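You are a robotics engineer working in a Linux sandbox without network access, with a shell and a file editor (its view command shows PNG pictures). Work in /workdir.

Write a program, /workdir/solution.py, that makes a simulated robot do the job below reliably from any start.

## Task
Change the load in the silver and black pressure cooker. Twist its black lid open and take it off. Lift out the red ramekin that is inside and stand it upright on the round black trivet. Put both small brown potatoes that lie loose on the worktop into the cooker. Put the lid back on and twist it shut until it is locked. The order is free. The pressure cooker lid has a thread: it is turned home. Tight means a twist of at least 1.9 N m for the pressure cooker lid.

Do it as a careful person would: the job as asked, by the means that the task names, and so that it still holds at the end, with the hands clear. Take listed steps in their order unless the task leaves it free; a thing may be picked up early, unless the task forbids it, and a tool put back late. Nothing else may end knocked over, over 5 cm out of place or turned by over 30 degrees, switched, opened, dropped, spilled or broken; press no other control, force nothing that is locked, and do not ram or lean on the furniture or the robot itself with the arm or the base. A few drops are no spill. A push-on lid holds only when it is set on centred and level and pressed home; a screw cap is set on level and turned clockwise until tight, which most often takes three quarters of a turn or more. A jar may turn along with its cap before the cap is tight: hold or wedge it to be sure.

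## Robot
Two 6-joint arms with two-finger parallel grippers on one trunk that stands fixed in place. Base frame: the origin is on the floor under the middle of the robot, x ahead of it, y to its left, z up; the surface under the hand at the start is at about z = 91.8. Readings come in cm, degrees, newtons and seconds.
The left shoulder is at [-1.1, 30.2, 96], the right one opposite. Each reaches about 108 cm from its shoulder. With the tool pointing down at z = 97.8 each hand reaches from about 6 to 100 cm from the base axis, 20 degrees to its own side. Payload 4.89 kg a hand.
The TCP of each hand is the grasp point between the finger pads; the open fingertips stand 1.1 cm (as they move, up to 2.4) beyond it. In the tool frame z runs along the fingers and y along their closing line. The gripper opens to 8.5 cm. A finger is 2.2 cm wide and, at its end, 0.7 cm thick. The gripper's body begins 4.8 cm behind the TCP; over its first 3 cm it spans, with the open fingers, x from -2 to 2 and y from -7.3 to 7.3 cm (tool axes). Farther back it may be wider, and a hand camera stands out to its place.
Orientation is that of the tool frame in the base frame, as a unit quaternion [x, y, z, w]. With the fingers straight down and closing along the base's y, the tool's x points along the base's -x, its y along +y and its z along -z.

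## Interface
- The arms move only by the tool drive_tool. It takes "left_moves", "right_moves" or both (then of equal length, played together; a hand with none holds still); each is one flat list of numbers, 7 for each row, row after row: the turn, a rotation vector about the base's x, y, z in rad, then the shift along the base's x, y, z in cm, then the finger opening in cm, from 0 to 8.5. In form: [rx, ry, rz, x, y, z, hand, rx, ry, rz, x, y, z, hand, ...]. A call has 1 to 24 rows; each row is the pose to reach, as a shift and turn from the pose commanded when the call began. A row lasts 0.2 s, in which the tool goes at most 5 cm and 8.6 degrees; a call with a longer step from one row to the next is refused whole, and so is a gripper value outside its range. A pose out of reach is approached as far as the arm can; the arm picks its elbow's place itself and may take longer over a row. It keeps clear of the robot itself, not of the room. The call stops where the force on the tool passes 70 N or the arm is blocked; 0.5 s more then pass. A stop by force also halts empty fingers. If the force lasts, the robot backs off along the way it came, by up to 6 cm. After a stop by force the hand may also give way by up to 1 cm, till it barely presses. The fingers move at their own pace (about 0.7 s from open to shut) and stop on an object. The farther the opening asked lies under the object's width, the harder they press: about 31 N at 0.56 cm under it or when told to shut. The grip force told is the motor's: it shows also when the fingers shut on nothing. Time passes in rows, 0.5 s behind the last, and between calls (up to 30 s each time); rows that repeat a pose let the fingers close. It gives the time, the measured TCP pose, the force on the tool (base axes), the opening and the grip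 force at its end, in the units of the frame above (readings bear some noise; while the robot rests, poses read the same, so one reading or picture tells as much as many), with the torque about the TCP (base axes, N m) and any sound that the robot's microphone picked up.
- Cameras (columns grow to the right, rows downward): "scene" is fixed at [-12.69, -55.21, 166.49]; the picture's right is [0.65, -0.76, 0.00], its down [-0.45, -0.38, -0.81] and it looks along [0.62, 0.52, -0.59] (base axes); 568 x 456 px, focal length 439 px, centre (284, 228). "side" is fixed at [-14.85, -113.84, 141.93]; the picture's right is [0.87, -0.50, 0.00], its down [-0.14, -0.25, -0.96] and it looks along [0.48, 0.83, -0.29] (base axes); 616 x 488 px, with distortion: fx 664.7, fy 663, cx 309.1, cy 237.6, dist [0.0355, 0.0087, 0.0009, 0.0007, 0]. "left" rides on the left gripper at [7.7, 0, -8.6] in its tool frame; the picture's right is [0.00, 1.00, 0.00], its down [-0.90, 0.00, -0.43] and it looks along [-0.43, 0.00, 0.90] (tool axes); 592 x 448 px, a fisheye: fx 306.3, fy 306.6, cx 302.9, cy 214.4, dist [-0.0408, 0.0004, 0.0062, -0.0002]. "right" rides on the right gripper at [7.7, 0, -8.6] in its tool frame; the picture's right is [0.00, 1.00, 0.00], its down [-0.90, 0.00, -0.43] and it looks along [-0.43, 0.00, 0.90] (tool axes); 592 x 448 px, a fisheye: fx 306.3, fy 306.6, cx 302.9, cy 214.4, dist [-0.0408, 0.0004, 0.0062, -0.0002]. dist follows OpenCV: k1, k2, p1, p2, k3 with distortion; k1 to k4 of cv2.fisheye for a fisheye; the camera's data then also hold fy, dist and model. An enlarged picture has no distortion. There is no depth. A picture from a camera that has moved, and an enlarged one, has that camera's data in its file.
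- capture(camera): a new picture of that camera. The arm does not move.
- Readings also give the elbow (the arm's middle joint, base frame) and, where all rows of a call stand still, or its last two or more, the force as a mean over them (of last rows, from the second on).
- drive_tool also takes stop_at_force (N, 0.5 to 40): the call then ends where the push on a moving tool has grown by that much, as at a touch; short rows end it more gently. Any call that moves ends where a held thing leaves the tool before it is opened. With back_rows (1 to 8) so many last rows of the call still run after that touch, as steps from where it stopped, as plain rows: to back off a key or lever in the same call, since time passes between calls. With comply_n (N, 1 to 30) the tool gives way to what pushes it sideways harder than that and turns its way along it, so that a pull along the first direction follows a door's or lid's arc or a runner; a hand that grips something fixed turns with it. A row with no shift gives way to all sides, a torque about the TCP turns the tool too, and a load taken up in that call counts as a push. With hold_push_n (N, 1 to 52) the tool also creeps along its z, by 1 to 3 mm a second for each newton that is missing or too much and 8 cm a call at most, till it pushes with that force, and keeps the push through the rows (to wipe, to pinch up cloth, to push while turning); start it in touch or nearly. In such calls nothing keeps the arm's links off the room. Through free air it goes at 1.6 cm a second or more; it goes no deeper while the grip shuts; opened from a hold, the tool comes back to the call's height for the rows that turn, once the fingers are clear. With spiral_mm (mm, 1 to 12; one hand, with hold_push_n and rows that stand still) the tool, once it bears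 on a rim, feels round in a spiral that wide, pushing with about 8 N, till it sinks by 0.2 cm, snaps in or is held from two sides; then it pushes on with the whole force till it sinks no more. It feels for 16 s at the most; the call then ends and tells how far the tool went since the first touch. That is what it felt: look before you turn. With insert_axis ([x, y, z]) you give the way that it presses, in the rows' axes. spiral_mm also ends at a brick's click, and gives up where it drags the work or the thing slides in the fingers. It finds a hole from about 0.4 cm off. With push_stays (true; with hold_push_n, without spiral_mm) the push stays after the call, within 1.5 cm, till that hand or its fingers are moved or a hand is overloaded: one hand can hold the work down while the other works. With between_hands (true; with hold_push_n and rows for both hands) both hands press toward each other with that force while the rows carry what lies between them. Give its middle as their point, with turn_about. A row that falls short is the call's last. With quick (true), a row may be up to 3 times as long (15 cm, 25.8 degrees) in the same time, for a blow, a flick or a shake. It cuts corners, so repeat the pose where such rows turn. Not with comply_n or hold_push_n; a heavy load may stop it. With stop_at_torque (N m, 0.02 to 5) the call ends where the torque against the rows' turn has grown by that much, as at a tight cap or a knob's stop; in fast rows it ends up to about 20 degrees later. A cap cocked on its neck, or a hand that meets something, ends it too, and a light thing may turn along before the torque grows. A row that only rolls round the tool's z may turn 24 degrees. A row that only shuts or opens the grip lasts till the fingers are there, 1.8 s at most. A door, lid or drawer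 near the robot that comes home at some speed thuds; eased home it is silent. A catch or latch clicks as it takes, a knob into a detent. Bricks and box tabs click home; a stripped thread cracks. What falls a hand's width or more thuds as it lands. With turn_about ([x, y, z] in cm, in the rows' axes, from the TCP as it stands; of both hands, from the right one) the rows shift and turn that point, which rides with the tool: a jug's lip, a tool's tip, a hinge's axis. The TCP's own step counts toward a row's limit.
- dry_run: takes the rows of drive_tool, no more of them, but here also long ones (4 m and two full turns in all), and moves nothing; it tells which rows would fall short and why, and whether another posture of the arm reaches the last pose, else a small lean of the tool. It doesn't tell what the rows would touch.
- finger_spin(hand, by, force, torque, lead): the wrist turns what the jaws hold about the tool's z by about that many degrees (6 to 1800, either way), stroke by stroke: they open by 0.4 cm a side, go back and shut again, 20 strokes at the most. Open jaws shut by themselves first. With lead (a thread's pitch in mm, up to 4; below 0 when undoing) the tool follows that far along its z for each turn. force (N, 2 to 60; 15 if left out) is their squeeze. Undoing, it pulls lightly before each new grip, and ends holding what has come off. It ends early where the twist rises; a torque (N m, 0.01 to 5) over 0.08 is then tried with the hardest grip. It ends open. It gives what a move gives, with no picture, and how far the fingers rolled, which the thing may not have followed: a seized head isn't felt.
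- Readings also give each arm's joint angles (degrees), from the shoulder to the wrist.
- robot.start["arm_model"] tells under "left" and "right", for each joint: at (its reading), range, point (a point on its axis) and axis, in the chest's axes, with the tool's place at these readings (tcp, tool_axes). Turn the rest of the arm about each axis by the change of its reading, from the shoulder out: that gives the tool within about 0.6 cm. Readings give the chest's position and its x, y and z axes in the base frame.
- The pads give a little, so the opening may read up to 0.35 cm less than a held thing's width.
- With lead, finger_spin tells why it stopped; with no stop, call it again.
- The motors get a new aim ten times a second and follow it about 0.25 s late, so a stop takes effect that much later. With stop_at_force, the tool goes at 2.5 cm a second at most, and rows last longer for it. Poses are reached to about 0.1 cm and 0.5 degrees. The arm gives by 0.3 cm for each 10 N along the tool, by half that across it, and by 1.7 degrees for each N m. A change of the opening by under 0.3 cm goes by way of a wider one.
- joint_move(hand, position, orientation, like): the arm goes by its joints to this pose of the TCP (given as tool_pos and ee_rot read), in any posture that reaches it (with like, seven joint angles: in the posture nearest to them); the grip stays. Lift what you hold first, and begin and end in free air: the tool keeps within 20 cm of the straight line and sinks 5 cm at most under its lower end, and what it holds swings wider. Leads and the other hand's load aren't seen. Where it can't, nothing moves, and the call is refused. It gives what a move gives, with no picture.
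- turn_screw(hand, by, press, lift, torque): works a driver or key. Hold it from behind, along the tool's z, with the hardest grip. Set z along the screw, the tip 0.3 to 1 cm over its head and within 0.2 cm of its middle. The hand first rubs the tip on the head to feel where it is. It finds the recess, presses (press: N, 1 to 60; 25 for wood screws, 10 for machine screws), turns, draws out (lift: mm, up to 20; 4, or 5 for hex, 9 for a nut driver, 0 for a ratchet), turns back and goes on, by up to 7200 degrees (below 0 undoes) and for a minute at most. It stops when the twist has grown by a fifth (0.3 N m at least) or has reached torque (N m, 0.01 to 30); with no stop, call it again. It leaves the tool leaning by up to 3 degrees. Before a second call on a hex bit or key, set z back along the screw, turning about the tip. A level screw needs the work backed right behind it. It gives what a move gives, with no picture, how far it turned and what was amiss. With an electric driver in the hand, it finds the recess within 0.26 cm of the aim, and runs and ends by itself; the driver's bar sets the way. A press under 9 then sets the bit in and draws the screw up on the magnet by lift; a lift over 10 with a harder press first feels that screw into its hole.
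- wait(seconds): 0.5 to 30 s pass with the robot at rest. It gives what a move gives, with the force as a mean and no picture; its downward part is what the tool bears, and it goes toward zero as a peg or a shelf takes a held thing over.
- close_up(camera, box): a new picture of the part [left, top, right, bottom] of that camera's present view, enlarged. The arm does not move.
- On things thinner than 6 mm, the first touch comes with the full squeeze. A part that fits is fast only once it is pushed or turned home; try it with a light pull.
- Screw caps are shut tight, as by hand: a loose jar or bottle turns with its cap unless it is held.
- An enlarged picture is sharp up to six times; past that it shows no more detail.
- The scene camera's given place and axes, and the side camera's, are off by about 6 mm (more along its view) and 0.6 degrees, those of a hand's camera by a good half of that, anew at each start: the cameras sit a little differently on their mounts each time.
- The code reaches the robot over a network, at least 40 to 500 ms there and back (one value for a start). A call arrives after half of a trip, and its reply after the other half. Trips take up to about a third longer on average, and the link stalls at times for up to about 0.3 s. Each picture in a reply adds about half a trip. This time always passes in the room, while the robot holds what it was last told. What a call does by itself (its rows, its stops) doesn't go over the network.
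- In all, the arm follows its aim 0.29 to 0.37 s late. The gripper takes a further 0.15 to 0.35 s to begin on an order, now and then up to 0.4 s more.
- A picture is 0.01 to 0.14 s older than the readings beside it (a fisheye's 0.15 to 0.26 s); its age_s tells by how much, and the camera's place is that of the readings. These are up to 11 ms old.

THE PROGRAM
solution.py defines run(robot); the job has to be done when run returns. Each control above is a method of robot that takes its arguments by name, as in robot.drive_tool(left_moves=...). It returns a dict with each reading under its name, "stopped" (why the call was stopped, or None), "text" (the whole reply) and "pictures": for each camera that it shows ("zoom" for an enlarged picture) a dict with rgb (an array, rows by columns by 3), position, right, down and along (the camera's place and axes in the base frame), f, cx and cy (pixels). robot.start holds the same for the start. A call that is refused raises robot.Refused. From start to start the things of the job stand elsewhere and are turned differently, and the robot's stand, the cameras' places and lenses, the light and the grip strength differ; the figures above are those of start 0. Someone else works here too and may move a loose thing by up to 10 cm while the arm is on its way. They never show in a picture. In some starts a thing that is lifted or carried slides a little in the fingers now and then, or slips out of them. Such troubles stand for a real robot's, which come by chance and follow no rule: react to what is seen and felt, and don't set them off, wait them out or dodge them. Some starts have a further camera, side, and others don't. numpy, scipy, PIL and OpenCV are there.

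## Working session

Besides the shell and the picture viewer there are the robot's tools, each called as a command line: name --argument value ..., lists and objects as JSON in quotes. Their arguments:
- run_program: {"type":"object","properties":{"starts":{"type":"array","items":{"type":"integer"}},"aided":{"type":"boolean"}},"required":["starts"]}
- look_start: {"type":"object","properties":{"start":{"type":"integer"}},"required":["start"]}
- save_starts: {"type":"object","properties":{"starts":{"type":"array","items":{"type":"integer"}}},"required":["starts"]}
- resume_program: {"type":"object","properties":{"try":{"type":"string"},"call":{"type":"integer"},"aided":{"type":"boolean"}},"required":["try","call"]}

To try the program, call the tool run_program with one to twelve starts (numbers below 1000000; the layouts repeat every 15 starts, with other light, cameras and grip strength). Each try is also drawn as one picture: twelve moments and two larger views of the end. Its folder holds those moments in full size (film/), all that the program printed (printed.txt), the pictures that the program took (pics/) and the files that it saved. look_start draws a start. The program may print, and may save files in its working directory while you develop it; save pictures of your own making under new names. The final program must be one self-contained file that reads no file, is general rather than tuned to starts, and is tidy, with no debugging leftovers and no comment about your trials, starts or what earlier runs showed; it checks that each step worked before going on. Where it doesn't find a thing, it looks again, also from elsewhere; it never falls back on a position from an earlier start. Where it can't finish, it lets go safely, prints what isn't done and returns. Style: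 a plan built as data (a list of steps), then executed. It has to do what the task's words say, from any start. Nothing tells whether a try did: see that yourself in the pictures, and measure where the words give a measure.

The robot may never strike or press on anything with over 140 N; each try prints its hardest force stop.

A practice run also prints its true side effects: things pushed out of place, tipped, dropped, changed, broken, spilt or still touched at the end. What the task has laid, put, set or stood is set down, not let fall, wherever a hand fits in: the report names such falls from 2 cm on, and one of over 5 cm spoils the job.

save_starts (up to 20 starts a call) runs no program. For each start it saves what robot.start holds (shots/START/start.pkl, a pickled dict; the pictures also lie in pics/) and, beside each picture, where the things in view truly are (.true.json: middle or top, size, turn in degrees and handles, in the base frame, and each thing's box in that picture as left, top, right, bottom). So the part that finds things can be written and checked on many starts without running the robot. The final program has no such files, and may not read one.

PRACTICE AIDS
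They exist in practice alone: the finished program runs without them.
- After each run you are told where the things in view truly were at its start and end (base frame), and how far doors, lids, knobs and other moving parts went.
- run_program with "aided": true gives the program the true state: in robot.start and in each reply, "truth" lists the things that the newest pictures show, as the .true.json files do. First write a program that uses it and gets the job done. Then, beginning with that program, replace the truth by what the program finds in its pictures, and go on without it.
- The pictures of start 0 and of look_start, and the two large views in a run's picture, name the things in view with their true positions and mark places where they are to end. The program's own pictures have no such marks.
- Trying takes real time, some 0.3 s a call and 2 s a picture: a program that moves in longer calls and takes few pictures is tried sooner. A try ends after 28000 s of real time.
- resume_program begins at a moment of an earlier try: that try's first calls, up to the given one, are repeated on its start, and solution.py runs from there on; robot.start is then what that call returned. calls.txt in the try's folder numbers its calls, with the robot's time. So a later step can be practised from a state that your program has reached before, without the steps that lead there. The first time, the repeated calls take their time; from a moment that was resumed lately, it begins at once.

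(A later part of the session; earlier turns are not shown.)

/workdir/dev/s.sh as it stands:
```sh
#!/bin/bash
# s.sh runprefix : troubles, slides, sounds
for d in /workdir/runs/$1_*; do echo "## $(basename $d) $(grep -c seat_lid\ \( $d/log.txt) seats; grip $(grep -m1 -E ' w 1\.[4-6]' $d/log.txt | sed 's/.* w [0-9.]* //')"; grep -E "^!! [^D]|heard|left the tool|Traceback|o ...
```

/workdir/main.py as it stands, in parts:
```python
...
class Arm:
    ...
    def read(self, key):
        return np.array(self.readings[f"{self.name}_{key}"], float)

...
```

```bash
cd /workdir && sed -n 380,760p main.py
```

```text
            stop = self.glide(pos, rot, speed, **options)
            if "left the tool" not in stop:
                break
            self.rest(5)
            self.check_hold()
        self.check_hold()
        if guard and "as was asked" in stop:
            return True
        require(not stop, f"the {self.name} arm was stopped ({stop})")
        require(np.linalg.norm(self.pos - pos) < 1.5, f"the {self.name} arm fell short")
        return False

    def travel(self, pos, rot, height):
        """Go to a pose by way of a height at which nothing is in the way."""
        if gap(self.pos, pos) > 1 or (rot * self.rot.inv()).magnitude() > 0.1:
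            if self.pos[2] < height - 2.5:
                self.move(*self.leaned(at(self.pos, height), self.rot))
            if not self.clears_cabinet(np.linspace(self.pos, at(pos, height)), rot).all():
                self.move(at(self.cabinet - 2 * WRIST_ROOM, height), rot)
            if pos[2] < height - 2.5:
                self.move(*self.leaned(at(pos, height), rot))
        if np.linalg.norm(self.pos - pos) > 0.3 or (rot * self.rot.inv()).magnitude() > 0.02:
            self.move(*self.leaned(pos, rot))

    def feel(self, pos, rot=None, guard=5, speed=1.0):
        """Go gently toward a pose; True where it is stopped twice at the same place."""
        rot = self.rot if rot is None else rot
        last = None
        for _ in range(8):
            if not self.move(pos, rot, speed, guard):
                return False
            if last is not None and np.linalg.norm(self.pos - last) < 0.25:
                break
            last = self.pos
        return True

    def approach(self, pos, rot=None):
        if self.feel(pos, rot) and np.linalg.norm(self.pos - pos) > 0.6:
            raise Trouble(f"something is in the way of the {self.name} hand")

    def touch_down(self, depth, guard=3):
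        require(self.feel(self.pos - depth * UP, guard=guard, speed=0.4),
                f"the {self.name} hand felt nothing beneath it")

    def jaws(self, opening):
        self.opening = float(np.clip(opening, 0, WIDE_OPEN))
        self.rest()

    def grip(self, name, least, most, carry_z):
        self.jaws(0)
        self.hold = Hold(name, self.width, self.pos, self.rot, carry_z)
        if not least < self.width < most:
            self.release()
            raise Trouble(f"the fingers missed the {name}")

    def check_hold(self):
        if self.hold and self.width < 0.35 * self.hold.width:
            name, self.hold = self.hold.name, None
            raise Trouble(f"the {name} slipped out of the fingers")

    def release(self, by=2.0):
        self.hold = None
        self.jaws(self.width + by)

    def relax(self):
        """Give way until the hand neither pushes nor twists."""
        for _ in range(3):
            force = self.read("mean force")
            if np.linalg.norm(force) < 4 and abs(self.twist) < 0.3:
                break
            self.drive([(turn(UP, 1.7 * self.twist * part), force * [0.015, 0.015, 0.03] * part)
                        for part in (0.5, 1, 1, 1, 1)])

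    def screw(self, angle, rows, push, limit):
        """Turn about the vertical while pressing down; True where the twist grew by limit."""
        stop = self.drive([(turn(UP, angle * (row + 1) / rows), 0 * UP) for row in range(rows)],
                          hold_push_n=push, push_stays=True, stop_at_torque=float(limit))
        return "torque grew" in stop

    def look(self):
        picture = self.robot.capture(camera=self.name)["pictures"][self.name]
        return View(picture, self.pos, self.rot, self.width, self.mount_error)


# ---------------------------------------------------------------- the job

class Job:
    """What is known about the things, and the steps that handle them."""

    def __init__(self, robot):
        readings = dict(robot.start)
        self.arms = [Arm(robot, readings, name) for name in ("left", "right")]
        self.worktop, self.edge = ROUGH_WORKTOP, NEAREST_EDGE
        self.worktop_felt = False
        self.cooker = self.lid = self.ramekin = self.trivet = None      # where last seen
        self.lid_arm = self.lid_place = self.lid_in_hand = self.seat_yaw = None
        self.lid_locked = True
        self.potatoes_set_down = 0

    @property
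    def rim_z(self):
        return self.worktop + COOKER_HEIGHT

    @property
    def floor_z(self):
        return self.worktop + COOKER_FLOOR

    @property
    def safe_z(self):
        return self.worktop + SAFE_HEIGHT

    # ---- getting about and looking

    def arm_for(self, place):
        return min(self.arms, key=lambda arm: gap(place, arm.base))

    def go_to_lookout(self, arm, lookout):
        place = at(np.multiply(lookout, [1, arm.side]), self.safe_z + 3)
        arm.travel(place, pose(0, -22), self.safe_z)

    def use(self, arm):
        """Send the other arm home, out of this one's way."""
        for other in self.arms:
            if other is not arm:
                self.go_to_lookout(other, LOOKOUTS[0])

    def look_freely(self, arm):
        if not arm.hold and arm.opening < WIDE_OPEN:
            arm.jaws(WIDE_OPEN)
        return arm.look()

    def survey(self, side):
        """Views of the worktop from one lookout after another, beginning on that side."""
        stops = sorted(product(self.arms, LOOKOUTS), key=lambda stop: gap(
            np.multiply(stop[1], [1, stop[0].side]), np.multiply(LOOKOUTS[0], [1, side])))
        for arm, lookout in stops:
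            self.use(arm)
            self.go_to_lookout(arm, lookout)
            yield self.look_freely(arm)

    def look_down(self, arm, target, yaw=None, z=None):
        """A view of the target from nearly straight above."""
        z = self.safe_z if z is None else z
        rot = pose(bearing(target - arm.base) if yaw is None else arm.allowed_yaw(target, yaw))
        height = z - target[2]
        pos = target + rot.apply([0.18 * height - 6.0, 0, -height])
        self.use(arm)
        arm.travel(*arm.leaned(pos, rot, target), self.safe_z if gap(arm.pos, pos) > 15 else z)
        return self.look_freely(arm)

    def sightings(self, outline, heights, side):
        """Rough places of an outline, from as many lookouts as it takes."""
        for view in self.survey(side):
            for z in heights:
                yield from view.spot(outline, at(view.pos + 15 * X, z), 45, 0.36)[:2]

    def locate(self, outline, heights, last, arm=None, yaw=None, side=0):
        """Measure an outline from above: where it was last seen, else wherever it shows up."""
        for guess in chain([] if last is None else [last], self.sightings(outline, heights, side)):
            for _ in range(3):
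                hand = arm or self.arm_for(guess)
                if not hand.works_at(guess):
                    break
                view = self.look_down(hand, guess, yaw)
                share = 0.42 if hand.hold or outline is LID else 0.55
                centre = view.find(outline, guess, 18, share, heights)
                if centre is not None and gap(centre, guess) < 3:
                    return centre, view
                if centre is None:
                    rough = [p for z in heights for p in view.spot(outline, at(guess, z), 18, 0.3)]
                    if not rough or gap(rough[0], guess) < 3:
                        break
                    centre = rough[0]
                guess = centre
        raise Trouble(f"the {outline.name} was not found")

    def locate_lid(self, arm, yaw=None):
        """The lid is on the cooker or, once it is open, on the worktop or on what lies there."""
        rests = [COOKER_HEIGHT] if self.lid_locked else [0, 3, 6, COOKER_HEIGHT]
        heights = [self.worktop + rest + LID_EDGE for rest in rests]
        self.lid, view = self.locate(LID, heights, self.lid, arm, yaw)
        if self.lid_locked:
            self.cooker = at(self.lid, self.rim_z)
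        return view

    def locate_rim(self, arm, yaw=None):
        self.cooker, view = self.locate(RIM, [self.rim_z], self.cooker, arm, yaw)
        return view

    def locate_trivet(self, arm=None, yaw=None):
        heights = [self.worktop + TRIVET_HEIGHT - 0.4]
        self.trivet, view = self.locate(TRIVET, heights, self.trivet, arm, yaw, side=1)
        return view

    def potatoes_inside(self, view):
        return view.potatoes(at(self.cooker, self.floor_z + POTATO_MIDDLE), 7.5, ground=0)

    def ramekin_inside(self, view):
        return view.find(RAMEKIN, at(self.cooker, self.floor_z + RAMEKIN_HEIGHT), 6)

    def find_cooker(self):
        """Find the cooker, and learn from two views of its lid how each camera sits askew."""
        for arm in self.arms:
            arm.mount_error = np.zeros(3)
            equations, measured = [], []
            for yaw in (20 * arm.side, -100 * arm.side):
                view = self.locate_lid(arm, yaw)
                equations.append(np.c_[X, Y, -view.rot.as_matrix()])
                measured.append(self.lid - (self.rim_z + LID_EDGE + 0.1) * UP)
            solution = np.linalg.lstsq(np.vstack(equations), np.hstack(measured), rcond=None)[0]
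            arm.mount_error = solution[2:]

    def check_cameras(self):
        require(all(np.hypot(*arm.mount_error[:2]) < 1.4 for arm in self.arms),
                "two views of the cooker disagree")

    # ---- the lid

    def find_room(self):
        """Find the worktop's front edge, and a bare piece of worktop for the lid."""
        for view in self.survey(1):
            points, room = view.bare_worktop(at(view.pos + 15 * X, self.worktop), 60)
            if room.max() < COOKER_RADIUS + 1:
                continue
            self.edge = max((points[..., 0] - room)[room > 8].min(), NEAREST_EDGE)
            for arm in self.arms:
                arm.cabinet = WALL_CABINET + self.edge * X
                room *= arm.clears_cabinet(points + SAFE_HEIGHT * UP, DOWN, WRIST_ROOM + 1)
            way = np.linalg.norm(points - self.cooker, axis=-1)
            merit = np.where(room > COOKER_RADIUS + 1, np.minimum(room, 15) - 0.05 * way, -np.inf)
            place = points[np.unravel_index(merit.argmax(), merit.shape)]
            arm = next((arm for arm in self.arms if arm.hold), self.arm_for(place))
            if np.isfinite(merit.max()) and arm.works_at(place) and arm.works_at(self.cooker):
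                self.lid_arm, self.lid_place = arm, place
                return
        raise Trouble("there is no room for the lid on the worktop")

    def measure_lid_in_hand(self):
        """Where the held lid is, in the tool's axes; gives how far it has slid since last time."""
        arm = self.lid_arm
        view = arm.look()
        fits = [view.fit(LID, arm.pos + arm.rot.apply(self.lid_in_hand + slide * UP),
                         arm.rot * DOWN.inv()) for slide in (0, 1.2)]
        centre, shown = max(fits, key=lambda fit: fit[1])
        require(shown > 0.22, "the lid cannot be made out in the hand")
        before, self.lid_in_hand = self.lid_in_hand, arm.rot.inv().apply(centre - arm.pos)
        return np.linalg.norm(self.lid_in_hand - before)

    def grip_lid(self):
        """Find the lid and take it by the middle of its bar."""
        arm = self.lid_arm
        usual = bearing(self.cooker - arm.base) - 20 if self.seat_yaw is None else self.seat_yaw
        for _ in range(3):
            view = self.locate_lid(arm, usual)
            rot = pose(nearest(view.bar_yaw(self.lid), usual, 180))
            arm.opening = 4.5
            arm.move(*arm.leaned(at(self.lid, max(self.lid[2] + 13, self.rim_z + 4)), rot))
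            arm.approach(*arm.leaned(self.lid + 9 * UP, rot))
            still_there = arm.look().find(LID, self.lid, 3, 0.35)
            if still_there is not None and gap(still_there, self.lid) < 0.7:
                break
        else:
            raise Trouble("the lid does not stay where it was seen")
        arm.approach(at(still_there, self.lid[2] + 6.2), rot)
        self.pinch_bar(still_there, rot)

    def pinch_bar(self, middle, rot):
        """Feel for the lid's top beside the bar, and shut the fingers just over it."""
        arm = self.lid_arm
        arm.touch_down(5)
        foot = arm.pos[2] - LID_TOUCH
        arm.move(at(middle, foot + LID_GRIP), rot)
        arm.grip("lid", 1.1, 2.2, self.rim_z + LID_GRIP + 3.5)
        if not self.worktop_felt:
            rise = foot - 0.1 - self.rim_z
            self.worktop, self.worktop_felt = self.worktop + rise, True
            for hand in self.arms:
                hand.mount_error = hand.mount_error - rise * UP
            self.seat_yaw = arm.yaw + THREAD_TURN
        self.lid_in_hand = (LID_GRIP - LID_EDGE) * UP
        self.measure_lid_in_hand()

    def lid_comes_up(self):
        """Try the gripped lid with a light pull. If the thread holds it, let it be."""
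        arm = self.lid_arm
        start = arm.pos
        for rise in (0.35, 0.35, 0.35, 0.5):
            arm.drive([(LEVEL, rise * UP)] * 2)
            pull = -arm.rest(4)[2]
            arm.check_hold()
            if pull > LID_WEIGHT + 6:
                arm.move(start)
                arm.relax()
                return False
        return True

    def lift_lid(self):
        """Raise the free lid; if it then hangs badly, have it set back and gripped anew."""
        arm = self.lid_arm
        arm.hold = arm.hold._replace(rot=pose(arm.yaw))
        arm.move(*arm.leaned(arm.hold.pos + 3 * UP, arm.hold.rot), speed=0.6)
        require(arm.rest(4)[2] > -LID_WEIGHT - 4, "the lid is caught on something")
        arm.move(*arm.leaned(at(arm.hold.pos, arm.hold.carry_z), arm.hold.rot))
        require(self.measure_lid_in_hand() < 0.8, "the lid slid in the fingers")

    def carry_lid(self, place):
        arm = self.lid_arm
        try:
            arm.travel(at(place, arm.hold.carry_z), pose(self.seat_yaw), arm.hold.carry_z)
        finally:
            self.lid = at(arm.pos, self.worktop + LID_EDGE)
        self.measure_lid_in_hand()

    def lay_lid_aside(self):
        arm = self.lid_arm
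        for _ in range(3):
            self.carry_lid(self.lid_place)
            flat = at(self.lid_place, self.worktop + LID_EDGE + self.lid_in_hand[2])
            if not arm.feel(flat + UP, pose(self.seat_yaw)):
                arm.touch_down(4, guard=5)
            if arm.pos[2] < flat[2] + self.measure_lid_in_hand() + 0.8:
                break
            self.find_room()
        else:
            raise Trouble("the lid does not come to lie flat")
        arm.release(3)

    def open_cooker(self):
        if self.lid_place is None:
            self.find_room()
        arm = self.lid_arm
        self.grip_lid()
        for angle in (64 if self.lid_locked else 0, 28, 28):
            if angle:
                # Pressing down keeps the cooker from turning along.
                arm.rest(hold_push_n=35, push_stays=True)
                arm.screw(angle, angle // 4, push=35, limit=3.5)
                arm.relax()
            if self.lid_comes_up():
                break
        else:
            self.lid_locked = True
            arm.release(3)
            raise Trouble("the lid does not come free")
        self.lid_locked = False
        self.lift_lid()
        self.lay_lid_aside()

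    def check_open(self):
        self.locate_rim(self.lid_arm)

    def seat_lid(self, centre):
        """Set the held lid level on the rim, with its middle at centre."""
        arm, rot = self.lid_arm, pose(self.seat_yaw)
        self.lid = at(centre, self.rim_z + LID_EDGE)
        for _ in range(4):
            above = at(centre, self.rim_z + LID_EDGE + 0.7) - rot.apply(self.lid_in_hand)
            arm.move(above, rot, speed=1)
            arm.move(above, rot, speed=1)
            arm.touch_down(2.5, guard=8)
            arm.hold = arm.hold._replace(pos=arm.pos, rot=rot)
            self.measure_lid_in_hand()
            if self.lid_in_hand[2] > LID_GRIP - LID_EDGE + 0.5:
                arm.release(3)
                self.pinch_bar(arm.pos, rot)
            if gap(arm.pos + arm.rot.apply(self.lid_in_hand), centre) < 0.17:
                break
            arm.move(arm.pos + 0.5 * UP)

    def start_thread(self):
        """Seat the lid and give it a light turn, until a pull shows that the thread has caught.

        Only the pull tells: a lid that merely rubs on the rim resists a turn just as well.
        """
        arm = self.lid_arm
        for shift in [0 * UP, *0.35 * heading(np.arange(0.0, 360, 90))]:
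            self.seat_lid(self.cooker + shift)
            arm.rest(hold_push_n=10, push_stays=True)
            arm.screw(-24, 12, push=10, limit=1.1)
            arm.relax()
            if not self.lid_comes_up():
```

```bash
cd /workdir && sed -n 760,1100p main.py; dev/s.sh 026
```

```text
            if not self.lid_comes_up():
                return True
        return False

    def tighten_lid(self):
        """Turn the lid home, pressing down hard so that the cooker does not turn along."""
        arm = self.lid_arm
        arm.rest(4, hold_push_n=50, push_stays=True)
        strained = 0
        while strained < 36 and arm.yaw > self.seat_yaw - 110:
            stiff = arm.twist > 1.6
            angle = 6 if stiff else 12
            strained += angle * stiff
            peaked = arm.screw(-angle, 8, push=50, limit=max(PEAK_TWIST - arm.twist, 0.1))
            if peaked or arm.twist > TIGHT_TWIST:
                return True
        return False

    def close_cooker(self):
        arm = self.lid_arm
        if not self.lid_locked and gap(self.lid, self.cooker) > 2 * COOKER_RADIUS:
            self.locate_rim(arm, self.seat_yaw)
        self.grip_lid()
        if self.lid_comes_up():
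            self.lid_locked = False
            self.lift_lid()
            self.carry_lid(self.cooker)
            if not self.start_thread():
                self.lay_lid_aside()
                raise Trouble("the lid's thread does not catch")
        self.lid_locked = True
        tight = self.tighten_lid()
        arm.relax()
        arm.release(2.5)
        require(tight, "the lid does not get tight")

    def check_closed(self):
        cooker = self.cooker
        self.locate_lid(self.lid_arm, self.seat_yaw)
        require(gap(self.lid, cooker) < 1 and abs(self.lid[2] - self.rim_z - LID_EDGE) < 0.8,
                "the lid does not sit squarely on the cooker")

    # ---- the ramekin

    def plan_straddle(self, arm):
        """Find the ramekin. Gives its top, a yaw, the side to take it by and how far out."""
        yaw, sense, reach = -120 * arm.side, arm.side, RAMEKIN_WALL
        top = None if self.lid_locked else self.ramekin_inside(self.locate_rim(arm, yaw))
        if top is None:
            heights = [self.worktop + rest + RAMEKIN_HEIGHT for rest in (0, TRIVET_HEIGHT)]
            top, _ = self.locate(RAMEKIN, heights, self.ramekin, arm, side=arm.side)
            return top, arm.allowed_yaw(top, bearing(self.cooker - top)), sense, reach
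        if gap(top, self.cooker) > 0.8:
            inward = bearing(self.cooker - top)
            sense = -1 if nearest(inward - yaw / 2, 0) > 0 else 1
            if not arm.reaches(at(self.cooker, top[2]), pose(inward + 90 * sense, 11)):
                sense = -sense
            yaw = arm.allowed_yaw(self.cooker, inward + 90 * sense)
        return top, yaw, sense, min(reach, 1.35 + (self.cooker - top) @ heading(yaw - 90 * sense))

    def grip_ramekin(self, arm):
        """Pinch the ramekin's wall. Gives the middle of its foot in the tool's axes.

        In the cooker the gripper has to keep near the middle. It therefore straddles the wall
        with wide jaws, which draw the ramekin to them, and leans to keep its camera inside.
        """
        for _ in range(3):
            self.ramekin, yaw, sense, reach = self.plan_straddle(arm)
            outward = heading(yaw - 90 * sense)
            arm.opening = float(np.clip(2 * (5.1 - reach), 3.5, WIDE_OPEN))
            tips = self.ramekin + reach * outward - 2 * UP
            rolled, rot = pose(yaw, 15, 6 * sense * (arm.opening > 6)), pose(yaw, 15)
            straddle = tips + 0.6 * UP - rolled.apply(1.5 * UP)
            arm.move(*arm.leaned(at(tips, self.rim_z + 6), pose(yaw)))
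            arm.approach(*arm.leaned(straddle + 3.5 * UP, rolled))
            top = arm.look().find(RAMEKIN, self.ramekin, 2, 0.3)
            if top is not None and gap(top, self.ramekin) < 0.6:
                break
        else:
            raise Trouble("the ramekin does not stay where it was seen")
        arm.approach(*arm.leaned(straddle, rolled, tips))
        arm.jaws(min(arm.opening, 5))
        require(arm.width < arm.opening + 0.3, "the fingers do not straddle the ramekin's wall")
        arm.opening = 3
        pos, rot = arm.leaned(tips - rot.apply(2.4 * UP), rot, tips)
        arm.move(pos, rot, speed=1)
        arm.grip("ramekin", 0.25, 1.3, self.rim_z + 9)
        foot = tips - RAMEKIN_WALL * outward - (RAMEKIN_HEIGHT - 2) * UP
        return rot.inv().apply(foot - arm.pos)

    def ramekin_stands(self):
        """Whether the ramekin is seen upright on the trivet."""
        view = self.locate_trivet()
        upright = at(self.trivet, self.worktop + TRIVET_HEIGHT + RAMEKIN_HEIGHT)
        top = view.find(RAMEKIN, upright, 6, 0.5)
        return top is not None and gap(top, upright) < 4

    def move_ramekin(self):
        if self.ramekin_stands():
            return
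        arm, level = self.arm_for(self.trivet), self.worktop + TRIVET_HEIGHT
        foot = self.grip_ramekin(arm)
        try:
            arm.move(*arm.leaned(arm.pos + 5 * UP, arm.rot), speed=1.5)
            for _ in range(3):
                rot = pose(arm.allowed_yaw(self.trivet, bearing(self.cooker - self.trivet)), 15)
                standing = at(self.trivet, level) - rot.apply(foot)
                arm.travel(standing + 8 * UP, rot, arm.hold.carry_z)
                arm.approach(standing + 3 * UP, rot)
                trivet = arm.look().find(TRIVET, self.trivet, 3, 0.25)
                if trivet is not None:
                    break
                self.locate_trivet(arm, arm.yaw)
            else:
                raise Trouble("the trivet does not stay where it was seen")
            self.trivet = trivet
            arm.move(at(trivet, level + 3) - rot.apply(foot), rot)
            arm.touch_down(4.2)
            arm.release()
        finally:
            self.ramekin = at(arm.pos + arm.rot.apply(foot), level + RAMEKIN_HEIGHT)

    def check_ramekin(self):
        require(self.ramekin_stands(), "the ramekin does not stand on the trivet")

    # ---- the potatoes

    def find_potato(self):
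        """A potato on the worktop, the arm that is to take it and a view from above."""
        z = self.worktop + POTATO_MIDDLE
        for wide in self.survey(-1):
            for potato in wide.potatoes(at(wide.pos + 15 * X, z), 50):
                for _ in range(3):
                    place, arm = potato.centre, self.arm_for(potato.centre)
                    if gap(place, self.cooker) < COOKER_RADIUS or not arm.works_at(place):
                        break
                    view = self.look_down(arm, place, bearing(self.cooker - place), self.rim_z + 8)
                    found = [other for other in view.potatoes(place, 14)
                             if gap(other.centre, self.cooker) > COOKER_RADIUS]
                    if not found:
                        break
                    potato = min(found, key=lambda other: gap(other.centre, place))
                    if gap(potato.centre, place) < 3:
                        return potato, arm, view
        raise Trouble("no loose potato was found")

    def plan_pinch(self, arm, potato, clutter):
        """The pose and opening that take a potato by its waist, clear of cooker and cord."""
        hull = np.array([(0, 5.6, -5.8, 2.4), (0, -5.6, -5.8, 2.4), (0, 4, -1, 1.5),
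                         (0, -4, -1, 1.5), (0, 0, -11, 5), (0, 0, -16, 5), (7.7, 0, -9.5, 3.5)])
        inward = bearing(self.cooker - potato.centre)
        choices = []
        for swing, tilt in product(range(-120, 121, 8), (0, 10, 20, 30)):
            rot = turn(heading(inward - 90), tilt) * pose(inward + swing)
            flat, closing, along = rot.as_matrix().T
            low, high = np.percentile((potato.skin - potato.centre) @ closing, [0.5, 99.5])
            width = high - low
            opening = min(width + 2, WIDE_OPEN)
            tips = -1.9 * along[2] + (width / 2 + 0.7) * abs(closing[2]) + 1.1 * abs(flat[2])
            pos = at(potato.centre + closing * (low + high) / 2, self.worktop + 0.4 + tips)
            balls = pos + rot.apply(hull[:, :3]) - self.cooker
            by_cooker = (np.hypot(*balls[:, :2].T) - hull[:, 3]).min() - COOKER_RADIUS
            beside = abs((clutter - at(pos, potato.centre[2] - 1)) @ np.c_[flat, closing])
            by_clutter = np.hypot(*np.maximum(beside - [1.1, opening / 2 + 0.8], 0).T)
            cost = (10 * max(0.8 - by_cooker, 0) + 4 * (1.2 - by_clutter.min(initial=1.2))
                    + 0.1 * np.sum(by_clutter == 0) + width + 0.06 * tilt + 0.004 * abs(swing))
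            in_range = np.isclose(arm.allowed_yaw(pos, inward + swing), inward + swing)
            if by_cooker > -0.3 and in_range and arm.reaches(pos + 3 * UP, rot):
                choices.append((cost, pos, rot, opening))
        require(choices, "the hand does not fit beside the potato")
        return min(choices, key=lambda choice: choice[0])[1:]

    def grip_potato(self):
        """Take hold of a loose potato. Gives the arm and what lies around it."""
        potato, arm, view = self.find_potato()
        clutter = view.clutter_beside(potato)
        clutter = clutter[clutter[:, 0] > self.edge + 1.5]
        pos, rot, arm.opening = self.plan_pinch(arm, potato, clutter)
        arm.move(*arm.leaned(at(pos, self.rim_z + 5), rot))
        arm.approach(*arm.leaned(pos + 8 * UP, rot))
        require(arm.look().potatoes(potato.centre, 1.2), "the potato has moved")
        arm.approach(pos, rot)
        arm.grip("potato", 3.5, 6.5, self.rim_z + 7)
        return arm, clutter

    def lay_potato_free(self, arm, clutter):
        """Shift the held potato a little, away from what hems it in, and let it go."""
        def room(place):
            return min(np.linalg.norm(clutter - place, axis=1).min(initial=9),
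                       gap(place, self.cooker) - COOKER_RADIUS - 3, place[0] - self.edge)

        place = max(arm.pos + 3.5 * heading(np.arange(0.0, 360, 30)), key=room)
        arm.move(arm.pos + UP)
        arm.approach(place + UP)
        arm.touch_down(2.5)
        arm.release(1.3)

    def pick_potato(self):
        """Lift a potato, by its waist if at all possible, since it holds best there."""
        arm, clutter = self.grip_potato()
        if arm.width > POTATO_WAIST + 0.4:
            self.lay_potato_free(arm, clutter)
            arm, _ = self.grip_potato()
        pos, rot = arm.hold.pos, arm.hold.rot
        for z in (pos[2] + 2.5, pos[2] + 7, pos[2] + 13, arm.hold.carry_z):
            arm.move(*arm.leaned(at(pos, z), rot), speed=2.5)
            require(np.linalg.norm(arm.read("mean force")) < 3.5 or np.linalg.norm(arm.rest(5)) < 3,
                    "something is caught along with the potato")
        return arm

    def load_potato(self, count):
        inside = self.potatoes_inside(self.locate_rim(self.arms[1]))
        if len(inside) >= count:
            return
        arm = self.pick_potato()
        yaw = 90 * -arm.side
        for _ in range(4):
            if inside:
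                yaw = arm.allowed_yaw(self.cooker, bearing(self.cooker - inside[0].centre))
            # The camera goes over the middle of the cooker and the potato to the other side.
            place, rot = self.cooker + 4 * heading(yaw), pose(yaw, -10)
            arm.travel(at(place, arm.hold.carry_z), rot, arm.hold.carry_z)
            rim = arm.look().find(RIM, self.cooker, 2, 0.25)
            if rim is not None and gap(rim, self.cooker) < 0.6:
                break
            inside = self.potatoes_inside(self.locate_rim(arm, yaw))
        else:
            raise Trouble("the cooker does not stay where it was seen")
        arm.approach(at(place, self.rim_z - 1), rot)
        arm.feel(at(place, self.floor_z + 4.5), rot, guard=3)
        arm.touch_down(arm.pos[2] - self.floor_z - 0.5)
        require(arm.pos[2] < self.floor_z + 5.5, "the potato does not get to the cooker's floor")
        arm.release(1.3)
        self.potatoes_set_down += 1
        arm.move(at(place, self.rim_z), rot, speed=2)

    def check_potatoes(self, count):
        arm = min(self.arms, key=lambda arm: gap(arm.pos, self.cooker))
        require(len(self.potatoes_inside(self.locate_rim(arm, arm.yaw))) >= count,
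                "the potato is not in the cooker")

    # ---- ending

    def let_go(self):
        """Set whatever a hand still holds back where it last rested, and lift the hands."""
        for arm in self.arms:
            hold = arm.hold
            if hold and np.linalg.norm(arm.pos - hold.pos) < 0.7:
                arm.relax()
            elif hold:
                if gap(arm.pos, hold.pos) > 2:
                    arm.travel(at(hold.pos, hold.carry_z), hold.rot, hold.carry_z)
                if arm.pos[2] < hold.pos[2] + 3.5 or not arm.feel(hold.pos + 2 * UP, hold.rot):
                    arm.feel(hold.pos - 2 * UP, hold.rot, speed=0.4)
            if hold or arm.width > arm.opening + 0.3:
                arm.release()
            if arm.pos[2] < self.rim_z:
                arm.move(*arm.leaned(at(arm.pos, self.rim_z + 1), arm.rot), speed=1.2)

    def clear_hands(self):
        for arm in sorted(self.arms, key=lambda arm: abs(arm.pos[1])):
            self.go_to_lookout(arm, LOOKOUTS[0])

    def check_hands(self):
        require(all(not arm.hold and arm.pos[2] > self.safe_z for arm in self.arms),
                "the hands are not clear")


PLAN = [
    Step("find the cooker", Job.find_cooker, Job.check_cameras, ()),
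    Step("twist the lid open and lay it aside", Job.open_cooker, Job.check_open, ()),
    Step("stand the ramekin on the trivet", Job.move_ramekin, Job.check_ramekin, ()),
    Step("put the first potato into the cooker", Job.load_potato, Job.check_potatoes, (1,)),
    Step("put the second potato into the cooker", Job.load_potato, Job.check_potatoes, (2,)),
    Step("put the lid on and twist it tight", Job.close_cooker, Job.check_closed, ()),
    Step("see that the ramekin still stands", Job.move_ramekin, Job.check_ramekin, ()),
    Step("take the hands clear", Job.clear_hands, Job.check_hands, ()),
]


def run(robot):
    job = Job(robot)

    def works(name, *actions, args=()):
        try:
            for action in actions:
                action(job, *args)
        except (Trouble, robot.Refused) as trouble:
            print(f"Trying to {name}: {trouble}.")
            return False
        return True

    for index, step in enumerate(PLAN):
        for _ in range(ATTEMPTS):
            if works(step.name, step.act, step.check, args=step.args):
                break
            works("let go", Job.let_go)
        else:
            works("withdraw", Job.let_go, Job.clear_hands)
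            print("Not done: " + "; ".join(left.name for left in PLAN[index:]) + ".")
            return
    if job.potatoes_set_down < 2:
        print("Not done as asked: a potato fell into the cooker instead of being set down.")
    else:
        print("Done: the ramekin is on the trivet and both potatoes are in the locked cooker.")
## 026_start127 1 seats; grip 44 
## 026_start142 1 seats; grip 31 
73 174.3 l 68.57 0.04 105.32 R -120 15 0 F -0.1 -0.12 0.11 T 0.0 w 0.0 24 row 8 (left hand): the held thing left the tool; the commanded pose is now the measured one
!! Trying to stand the ramekin on the trivet: the ramekin slipped out of the fingers.
## 026_start88 1 seats; grip 38 
## 026_start94 1 seats; grip 25 
79 184.8 l 60.96 0.9 104.7 R -18 15 0 F -0.45 -0.12 0.63 T 0.01 w 0.0 19 row 8 (left hand): the held thing left the tool; the commanded pose is now the measured one
!! Trying to stand the ramekin on the trivet: the ramekin slipped out of the fingers.
## 026_start95 1 seats; grip 24 
## 026_start96 1 seats; grip 24 
   . measure_lid_in_hand -> 0.92 (-0.22 0.01 5.95) 
70 178.8 l 63.46 0.11 104.82 R -120 15 0 F -0.05 -0.04 0.21 T -0.01 w 0.0 20 row 8 (left hand): the held thing left the tool; the commanded pose is now the measured one
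!! Trying to stand the ramekin on the trivet: the ramekin slipped out of the fingers.
   . measure_lid_in_hand -> 0.69 (-0.13 0.01 5.80) 
```

```bash
cd /workdir && grep -n "lay_potato_free" runs/026_start1*/log.txt | head; cat dev/l.sh; ls runs | tail -8; ./py -m pyflakes main.py 2>&1 | head; awk 'length>100' main.py | head
```

```text
#!/bin/bash
# l.sh run from to
awk -v a=$2 -v b=$3 '{if($1+0>0)n=$1; if(n>=a&&n<=b)print}' /workdir/runs/$1/log.txt | sed -e 's/; the commanded.*//; s/ ([a-z]* hand)://' | cut -c1-${4:-150}
025_start86
025_start97
026_start127
026_start142
026_start88
026_start94
026_start95
026_start96
python3.13: No module named pyflakes
```

```bash
cd /workdir && dev/l.sh 026_start127 85 150 110
```

```text
85 183.7 l 53.27 44.9 125.82 R 3 0 0 F -0.22 -0.12 0.12 T 0.01 w 8.5 0 
   86 look locate look_down
   . find trivet (53.08 45.00 93.35) 18 0.55 [93.28] -> (53.15 44.92 93.06)  
   . find ramekin (53.15 44.92 98.28) 6 0.50 -> (53.10 44.80 97.96)  
   . check_ramekin -> None  ('[(0.11 -0.24 -0.14) (0.11 -0.02 -0.02)]', np.float64(91.88000000000001), '(66.24
== load_potato 1
87 187.0 l 37.98 30.1 128.91 R 0 -22 0 F -0.2 -0.11 -0.35 T -0.01 w 8.5 0 
88 191.3 r 69.66 -0.25 126.07 R 33 -10 0 F 0.03 -0.05 -0.24 T 0.02 w 8.52 0 
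   89 look locate look_down
   . find open cooker (69.89 -0.13 108.27) 18 0.55 [108.38] -> (70.09 0.09 108.24)  
   . potatoes (70.09 0.09 97.08) 7.50 -> []  
== pick_potato
90 195.8 r 38.06 -30.05 128.89 R 0 -22 0 F -0.07 -0.08 0.04 T -0.01 w 8.52 0 
   91 look find_potato survey
   . potatoes (53.06 -30.05 94.08) 50 -> [P(65.23 -24.74 94.08) P(77.07 -17.08 94.08)]  
92 200.8 r 65.57 -22.83 125.8 R 79 0 0 F 0.43 0.27 0.03 T -0.01 w 8.52 0 
93 202.9 r 65.48 -22.81 116.55 R 79 0 0 F 0.23 0.25 -0.47 T 0.0 w 8.52 0 
   94 look find_potato look_down
   . potatoes (65.23 -24.74 94.08) 14 -> [P(65.46 -24.75 94.08) P(77.69 -17.13 94.08)]  
   . plan_pinch right P(65.46 -24.75 94.08) arr(98, 3) -> [(65.50 -24.82 94.18) R(31.45 0.00 0.00) 6.39]  
95 206.6 r 65.62 -24.71 113.31 R 31 0 0 F 0.16 -0.12 0.07 T -0.01 w 6.44 0 
96 212.7 r 65.54 -24.88 102.27 R 31 0 0 F -0.31 0.15 -0.08 T -0.01 w 6.44 0 
   97 look pick_potato grip_potato
   . potatoes (65.46 -24.75 94.08) 1.20 -> [P(65.44 -24.66 94.08)]  
98 217.7 r 65.48 -24.8 94.06 R 31 0 0 F 0.06 -0.35 -0.2 T -0.02 w 6.44 0 
99 219.8 r 65.48 -24.79 94.08 R 31 0 0 F -0.22 0.18 0.16 T -0.07 w 4.91 43 
100 221.5 r 65.42 -24.88 96.57 R 31 0 0 F 0.0 0.46 -0.41 T 0.03 w 4.91 43 
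101 223.4 r 65.53 -24.7 101.11 R 31 0 0 F -0.23 0.0 -0.75 T 0.0 w 4.91 44 
102 225.5 r 65.5 -24.79 107.05 R 31 0 0 F -0.05 -0.13 -0.8 T 0.01 w 4.91 44 
103 227.8 r 65.49 -24.79 115.46 R 31 0 0 F -0.01 0.18 -0.69 T 0.02 w 4.91 44 
104 231.6 r 70.07 4.07 115.3 R 90 -10 0 F -0.26 0.38 -0.82 T -0.01 w 4.91 44 
   105 look load_potato
   . find open cooker (70.09 0.09 108.24) 2 0.25 -> (69.94 0.10 108.25)  
106 236.4 r 70.05 4.16 107.41 R 90 -10 0 F 0.28 0.06 -1.02 T 0.0 w 4.91 44 
107 241.2 r 70.14 4.05 99.35 R 90 -10 0 F -0.21 0.12 -0.7 T -0.02 w 4.91 44 
108 244.0 r 70.14 4.04 97.21 R 90 -10 0 F -0.2 0.7 -0.1 T 0.03 w 4.91 44 row 11 TOUCH
109 245.3 r 70.14 4.04 97.21 R 90 -10 0 F -0.2 0.3 1.1 T -0.01 w 4.91 43 row 4 TOUCH
110 247.2 r 70.14 4.04 97.21 R 90 -10 0 F 0.0 0.07 0.09 T 0.0 w 6.18 0 
111 250.3 r 70.04 4.12 108.36 R 90 -10 0 F 0.08 0.22 0.15 T 0.0 w 6.18 0 
112 252.9 r 69.93 4.04 125.96 R 91 -15 -6 F -0.09 0.11 0.26 T 0.03 w 6.18 0 
113 254.8 r 68.2 1.58 125.89 R 90 -4 -7 F -0.05 -0.25 -0.24 T -0.02 w 6.18 0 
114 256.5 r 68.2 1.58 125.88 R 90 -4 -7 F 0.44 0.12 -0.03 T 0.03 w 8.51 0 
   115 look locate look_down
   . find open cooker (70.09 0.09 108.24) 18 0.55 [108.38] -> (69.99 0.10 108.21)  
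   . potatoes (69.99 0.10 97.08) 7.50 -> [P(70.03 4.39 97.08)]  
   . check_potatoes 1 -> None  ('[(0.11 -0.24 -0.14) (0.11 -0.02 -0.02)]', np.float64(91.88000000000001), '(66
== load_potato 2
116 260.4 r 69.77 -0.06 126.03 R 33 -10 0 F -0.19 0.09 0.27 T 0.01 w 8.51 0 
   117 look locate look_down
   . find open cooker (69.99 0.10 108.21) 18 0.55 [108.38] -> (70.08 0.11 108.25)  
   . potatoes (70.08 0.11 97.08) 7.50 -> [P(69.99 4.41 97.08)]  
== pick_potato
118 264.9 r 37.86 -29.99 128.82 R 0 -22 0 F -0.34 0.01 -0.36 T 0.03 w 8.51 0 
   119 look find_potato survey
   . potatoes (52.86 -29.99 94.08) 50 -> [P(76.50 -17.19 94.08)]  
120 270.7 r 75.81 -15.4 125.86 R 110 0 -6 F 0.6 -0.8 0.4 T -0.02 w 8.51 0 
121 271.8 r 75.81 -15.41 125.87 R 110 0 -6 F 0.4 0.42 0.23 T 0.02 w 8.51 0 
122 273.9 r 75.9 -15.33 116.58 R 111 -1 0 F -0.1 -0.08 -0.27 T -0.02 w 8.51 0 
   123 look find_potato look_down
   . potatoes (76.50 -17.19 94.08) 14 -> [P(77.77 -16.72 94.08)]  
   . plan_pinch right P(77.77 -16.72 94.08) arr(309, 3) -> [(77.75 -16.69 95.16) R(26.43 -0.68 19.99) 6.90]  
124 279.1 r 77.77 -16.65 113.24 R 26 0 20 F 0.18 0.03 -0.51 T -0.02 w 6.9 0 
125 284.8 r 77.81 -16.68 103.19 R 26 0 20 F -0.09 0.25 -0.09 T -0.01 w 6.9 0 
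   126 look pick_potato grip_potato
   . potatoes (77.77 -16.72 94.08) 1.20 -> [P(77.64 -16.68 94.08)]  
127 289.7 r 77.65 -16.76 95.13 R 27 -1 20 F -0.05 -0.03 0.32 T -0.01 w 6.9 0 
128 291.8 r 77.65 -16.76 95.16 R 27 -1 20 F 0.19 -0.27 0.3 T -0.02 w 5.51 44 
129 293.3 r 77.6 -16.62 96.18 R 27 -1 20 F 0.21 -0.06 -0.82 T 0.02 w 5.51 43 
130 296.1 r 81.26 -16.91 96.13 R 27 -1 20 F 0.04 0.21 -0.76 T -0.03 w 5.51 43 
131 298.1 r 81.18 -16.78 95.15 R 27 -1 20 F 0.4 0.0 0.5 T -0.02 w 5.51 44 row 7 TOUCH
132 299.4 r 81.23 -16.82 95.15 R 27 -1 20 F 0.1 -0.7 1.0 T 0.04 w 5.51 44 row 3 TOUCH
133 300.9 r 81.23 -16.82 95.16 R 27 -1 20 F -0.19 -0.25 0.17 T 0.01 w 6.83 0 
134 304.4 r 81.25 -16.85 125.79 R 27 -18 17 F -0.07 0.1 0.03 T 0.0 w 6.83 0 
135 308.9 r 37.92 -29.95 128.85 R 0 -22 0 F -0.26 0.36 -0.15 T 0.06 w 6.83 0 
136 310.4 r 37.91 -29.94 128.86 R 0 -22 0 F 0.12 -0.1 -0.17 T -0.02 w 8.53 0 
   137 look find_potato survey
   . potatoes (52.91 -29.94 94.08) 50 -> []  
138 313.4 r 56.06 -36.05 128.93 R 0 -22 0 F 0.15 0.09 0.04 T 0.03 w 8.53 0 
   139 look find_potato survey
   . potatoes (71.06 -36.05 94.08) 50 -> [P(80.48 -16.72 94.08)]  
140 319.1 r 78.99 -15.41 125.86 R 119 2 -12 F 0.1 0.0 0.0 T -0.03 w 8.53 0 
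141 320.6 r 79.42 -15.09 125.88 R 121 2 -12 F 0.23 0.06 0.3 T -0.02 w 8.53 0 
142 322.8 r 79.57 -14.89 116.44 R 122 0 0 F -0.13 0.13 -0.12 T 0.0 w 8.53 0 
   143 look find_potato look_down
   . potatoes (80.48 -16.72 94.08) 14 -> [P(81.16 -16.36 94.08)]  
   . plan_pinch right P(81.16 -16.36 94.08) arr(227, 3) -> [(81.14 -16.37 94.18) R(107.94 0.00 0.00) 6.49]  
144 324.9 r 81.08 -16.54 113.33 R 108 0 0 F 0.27 0.02 -0.2 T 0.0 w 6.54 0 
145 331.0 r 81.08 -16.4 102.17 R 108 0 0 F -0.04 -0.08 -0.05 T -0.01 w 6.54 0 
   146 look pick_potato grip_potato
   . potatoes (81.16 -16.36 94.08) 1.20 -> [P(81.12 -16.43 94.08)]  
147 335.9 r 81.12 -16.28 94.22 R 108 0 0 F -0.11 -0.27 0.11 T 0.03 w 6.54 0 
148 338.2 r 81.11 -16.28 94.24 R 108 0 0 F -0.16 -0.03 0.03 T -0.05 w 4.98 43 
149 339.9 r 81.11 -16.28 96.73 R 108 0 0 F 0.02 -0.04 -0.81 T 0.04 w 4.98 43 
150 341.8 r 81.22 -16.34 101.24 R 108 0 0 F 0.01 0.0 -0.75 T 0.01 w 4.98 43 
```

```bash
cd /workdir && cp main.py solution.py && cp main.py dev/main_027.py && ./py -c "import ast;ast.parse(open('solution.py').read())" && grep -n "open(\|pickle\|truth\|import " solution.py
```

```text
7:from collections import namedtuple
8:from itertools import chain, product
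10:import cv2
11:import numpy as np
12:from scipy import ndimage
13:from scipy.spatial.transform import Rotation
728:    def check_open(self):
```

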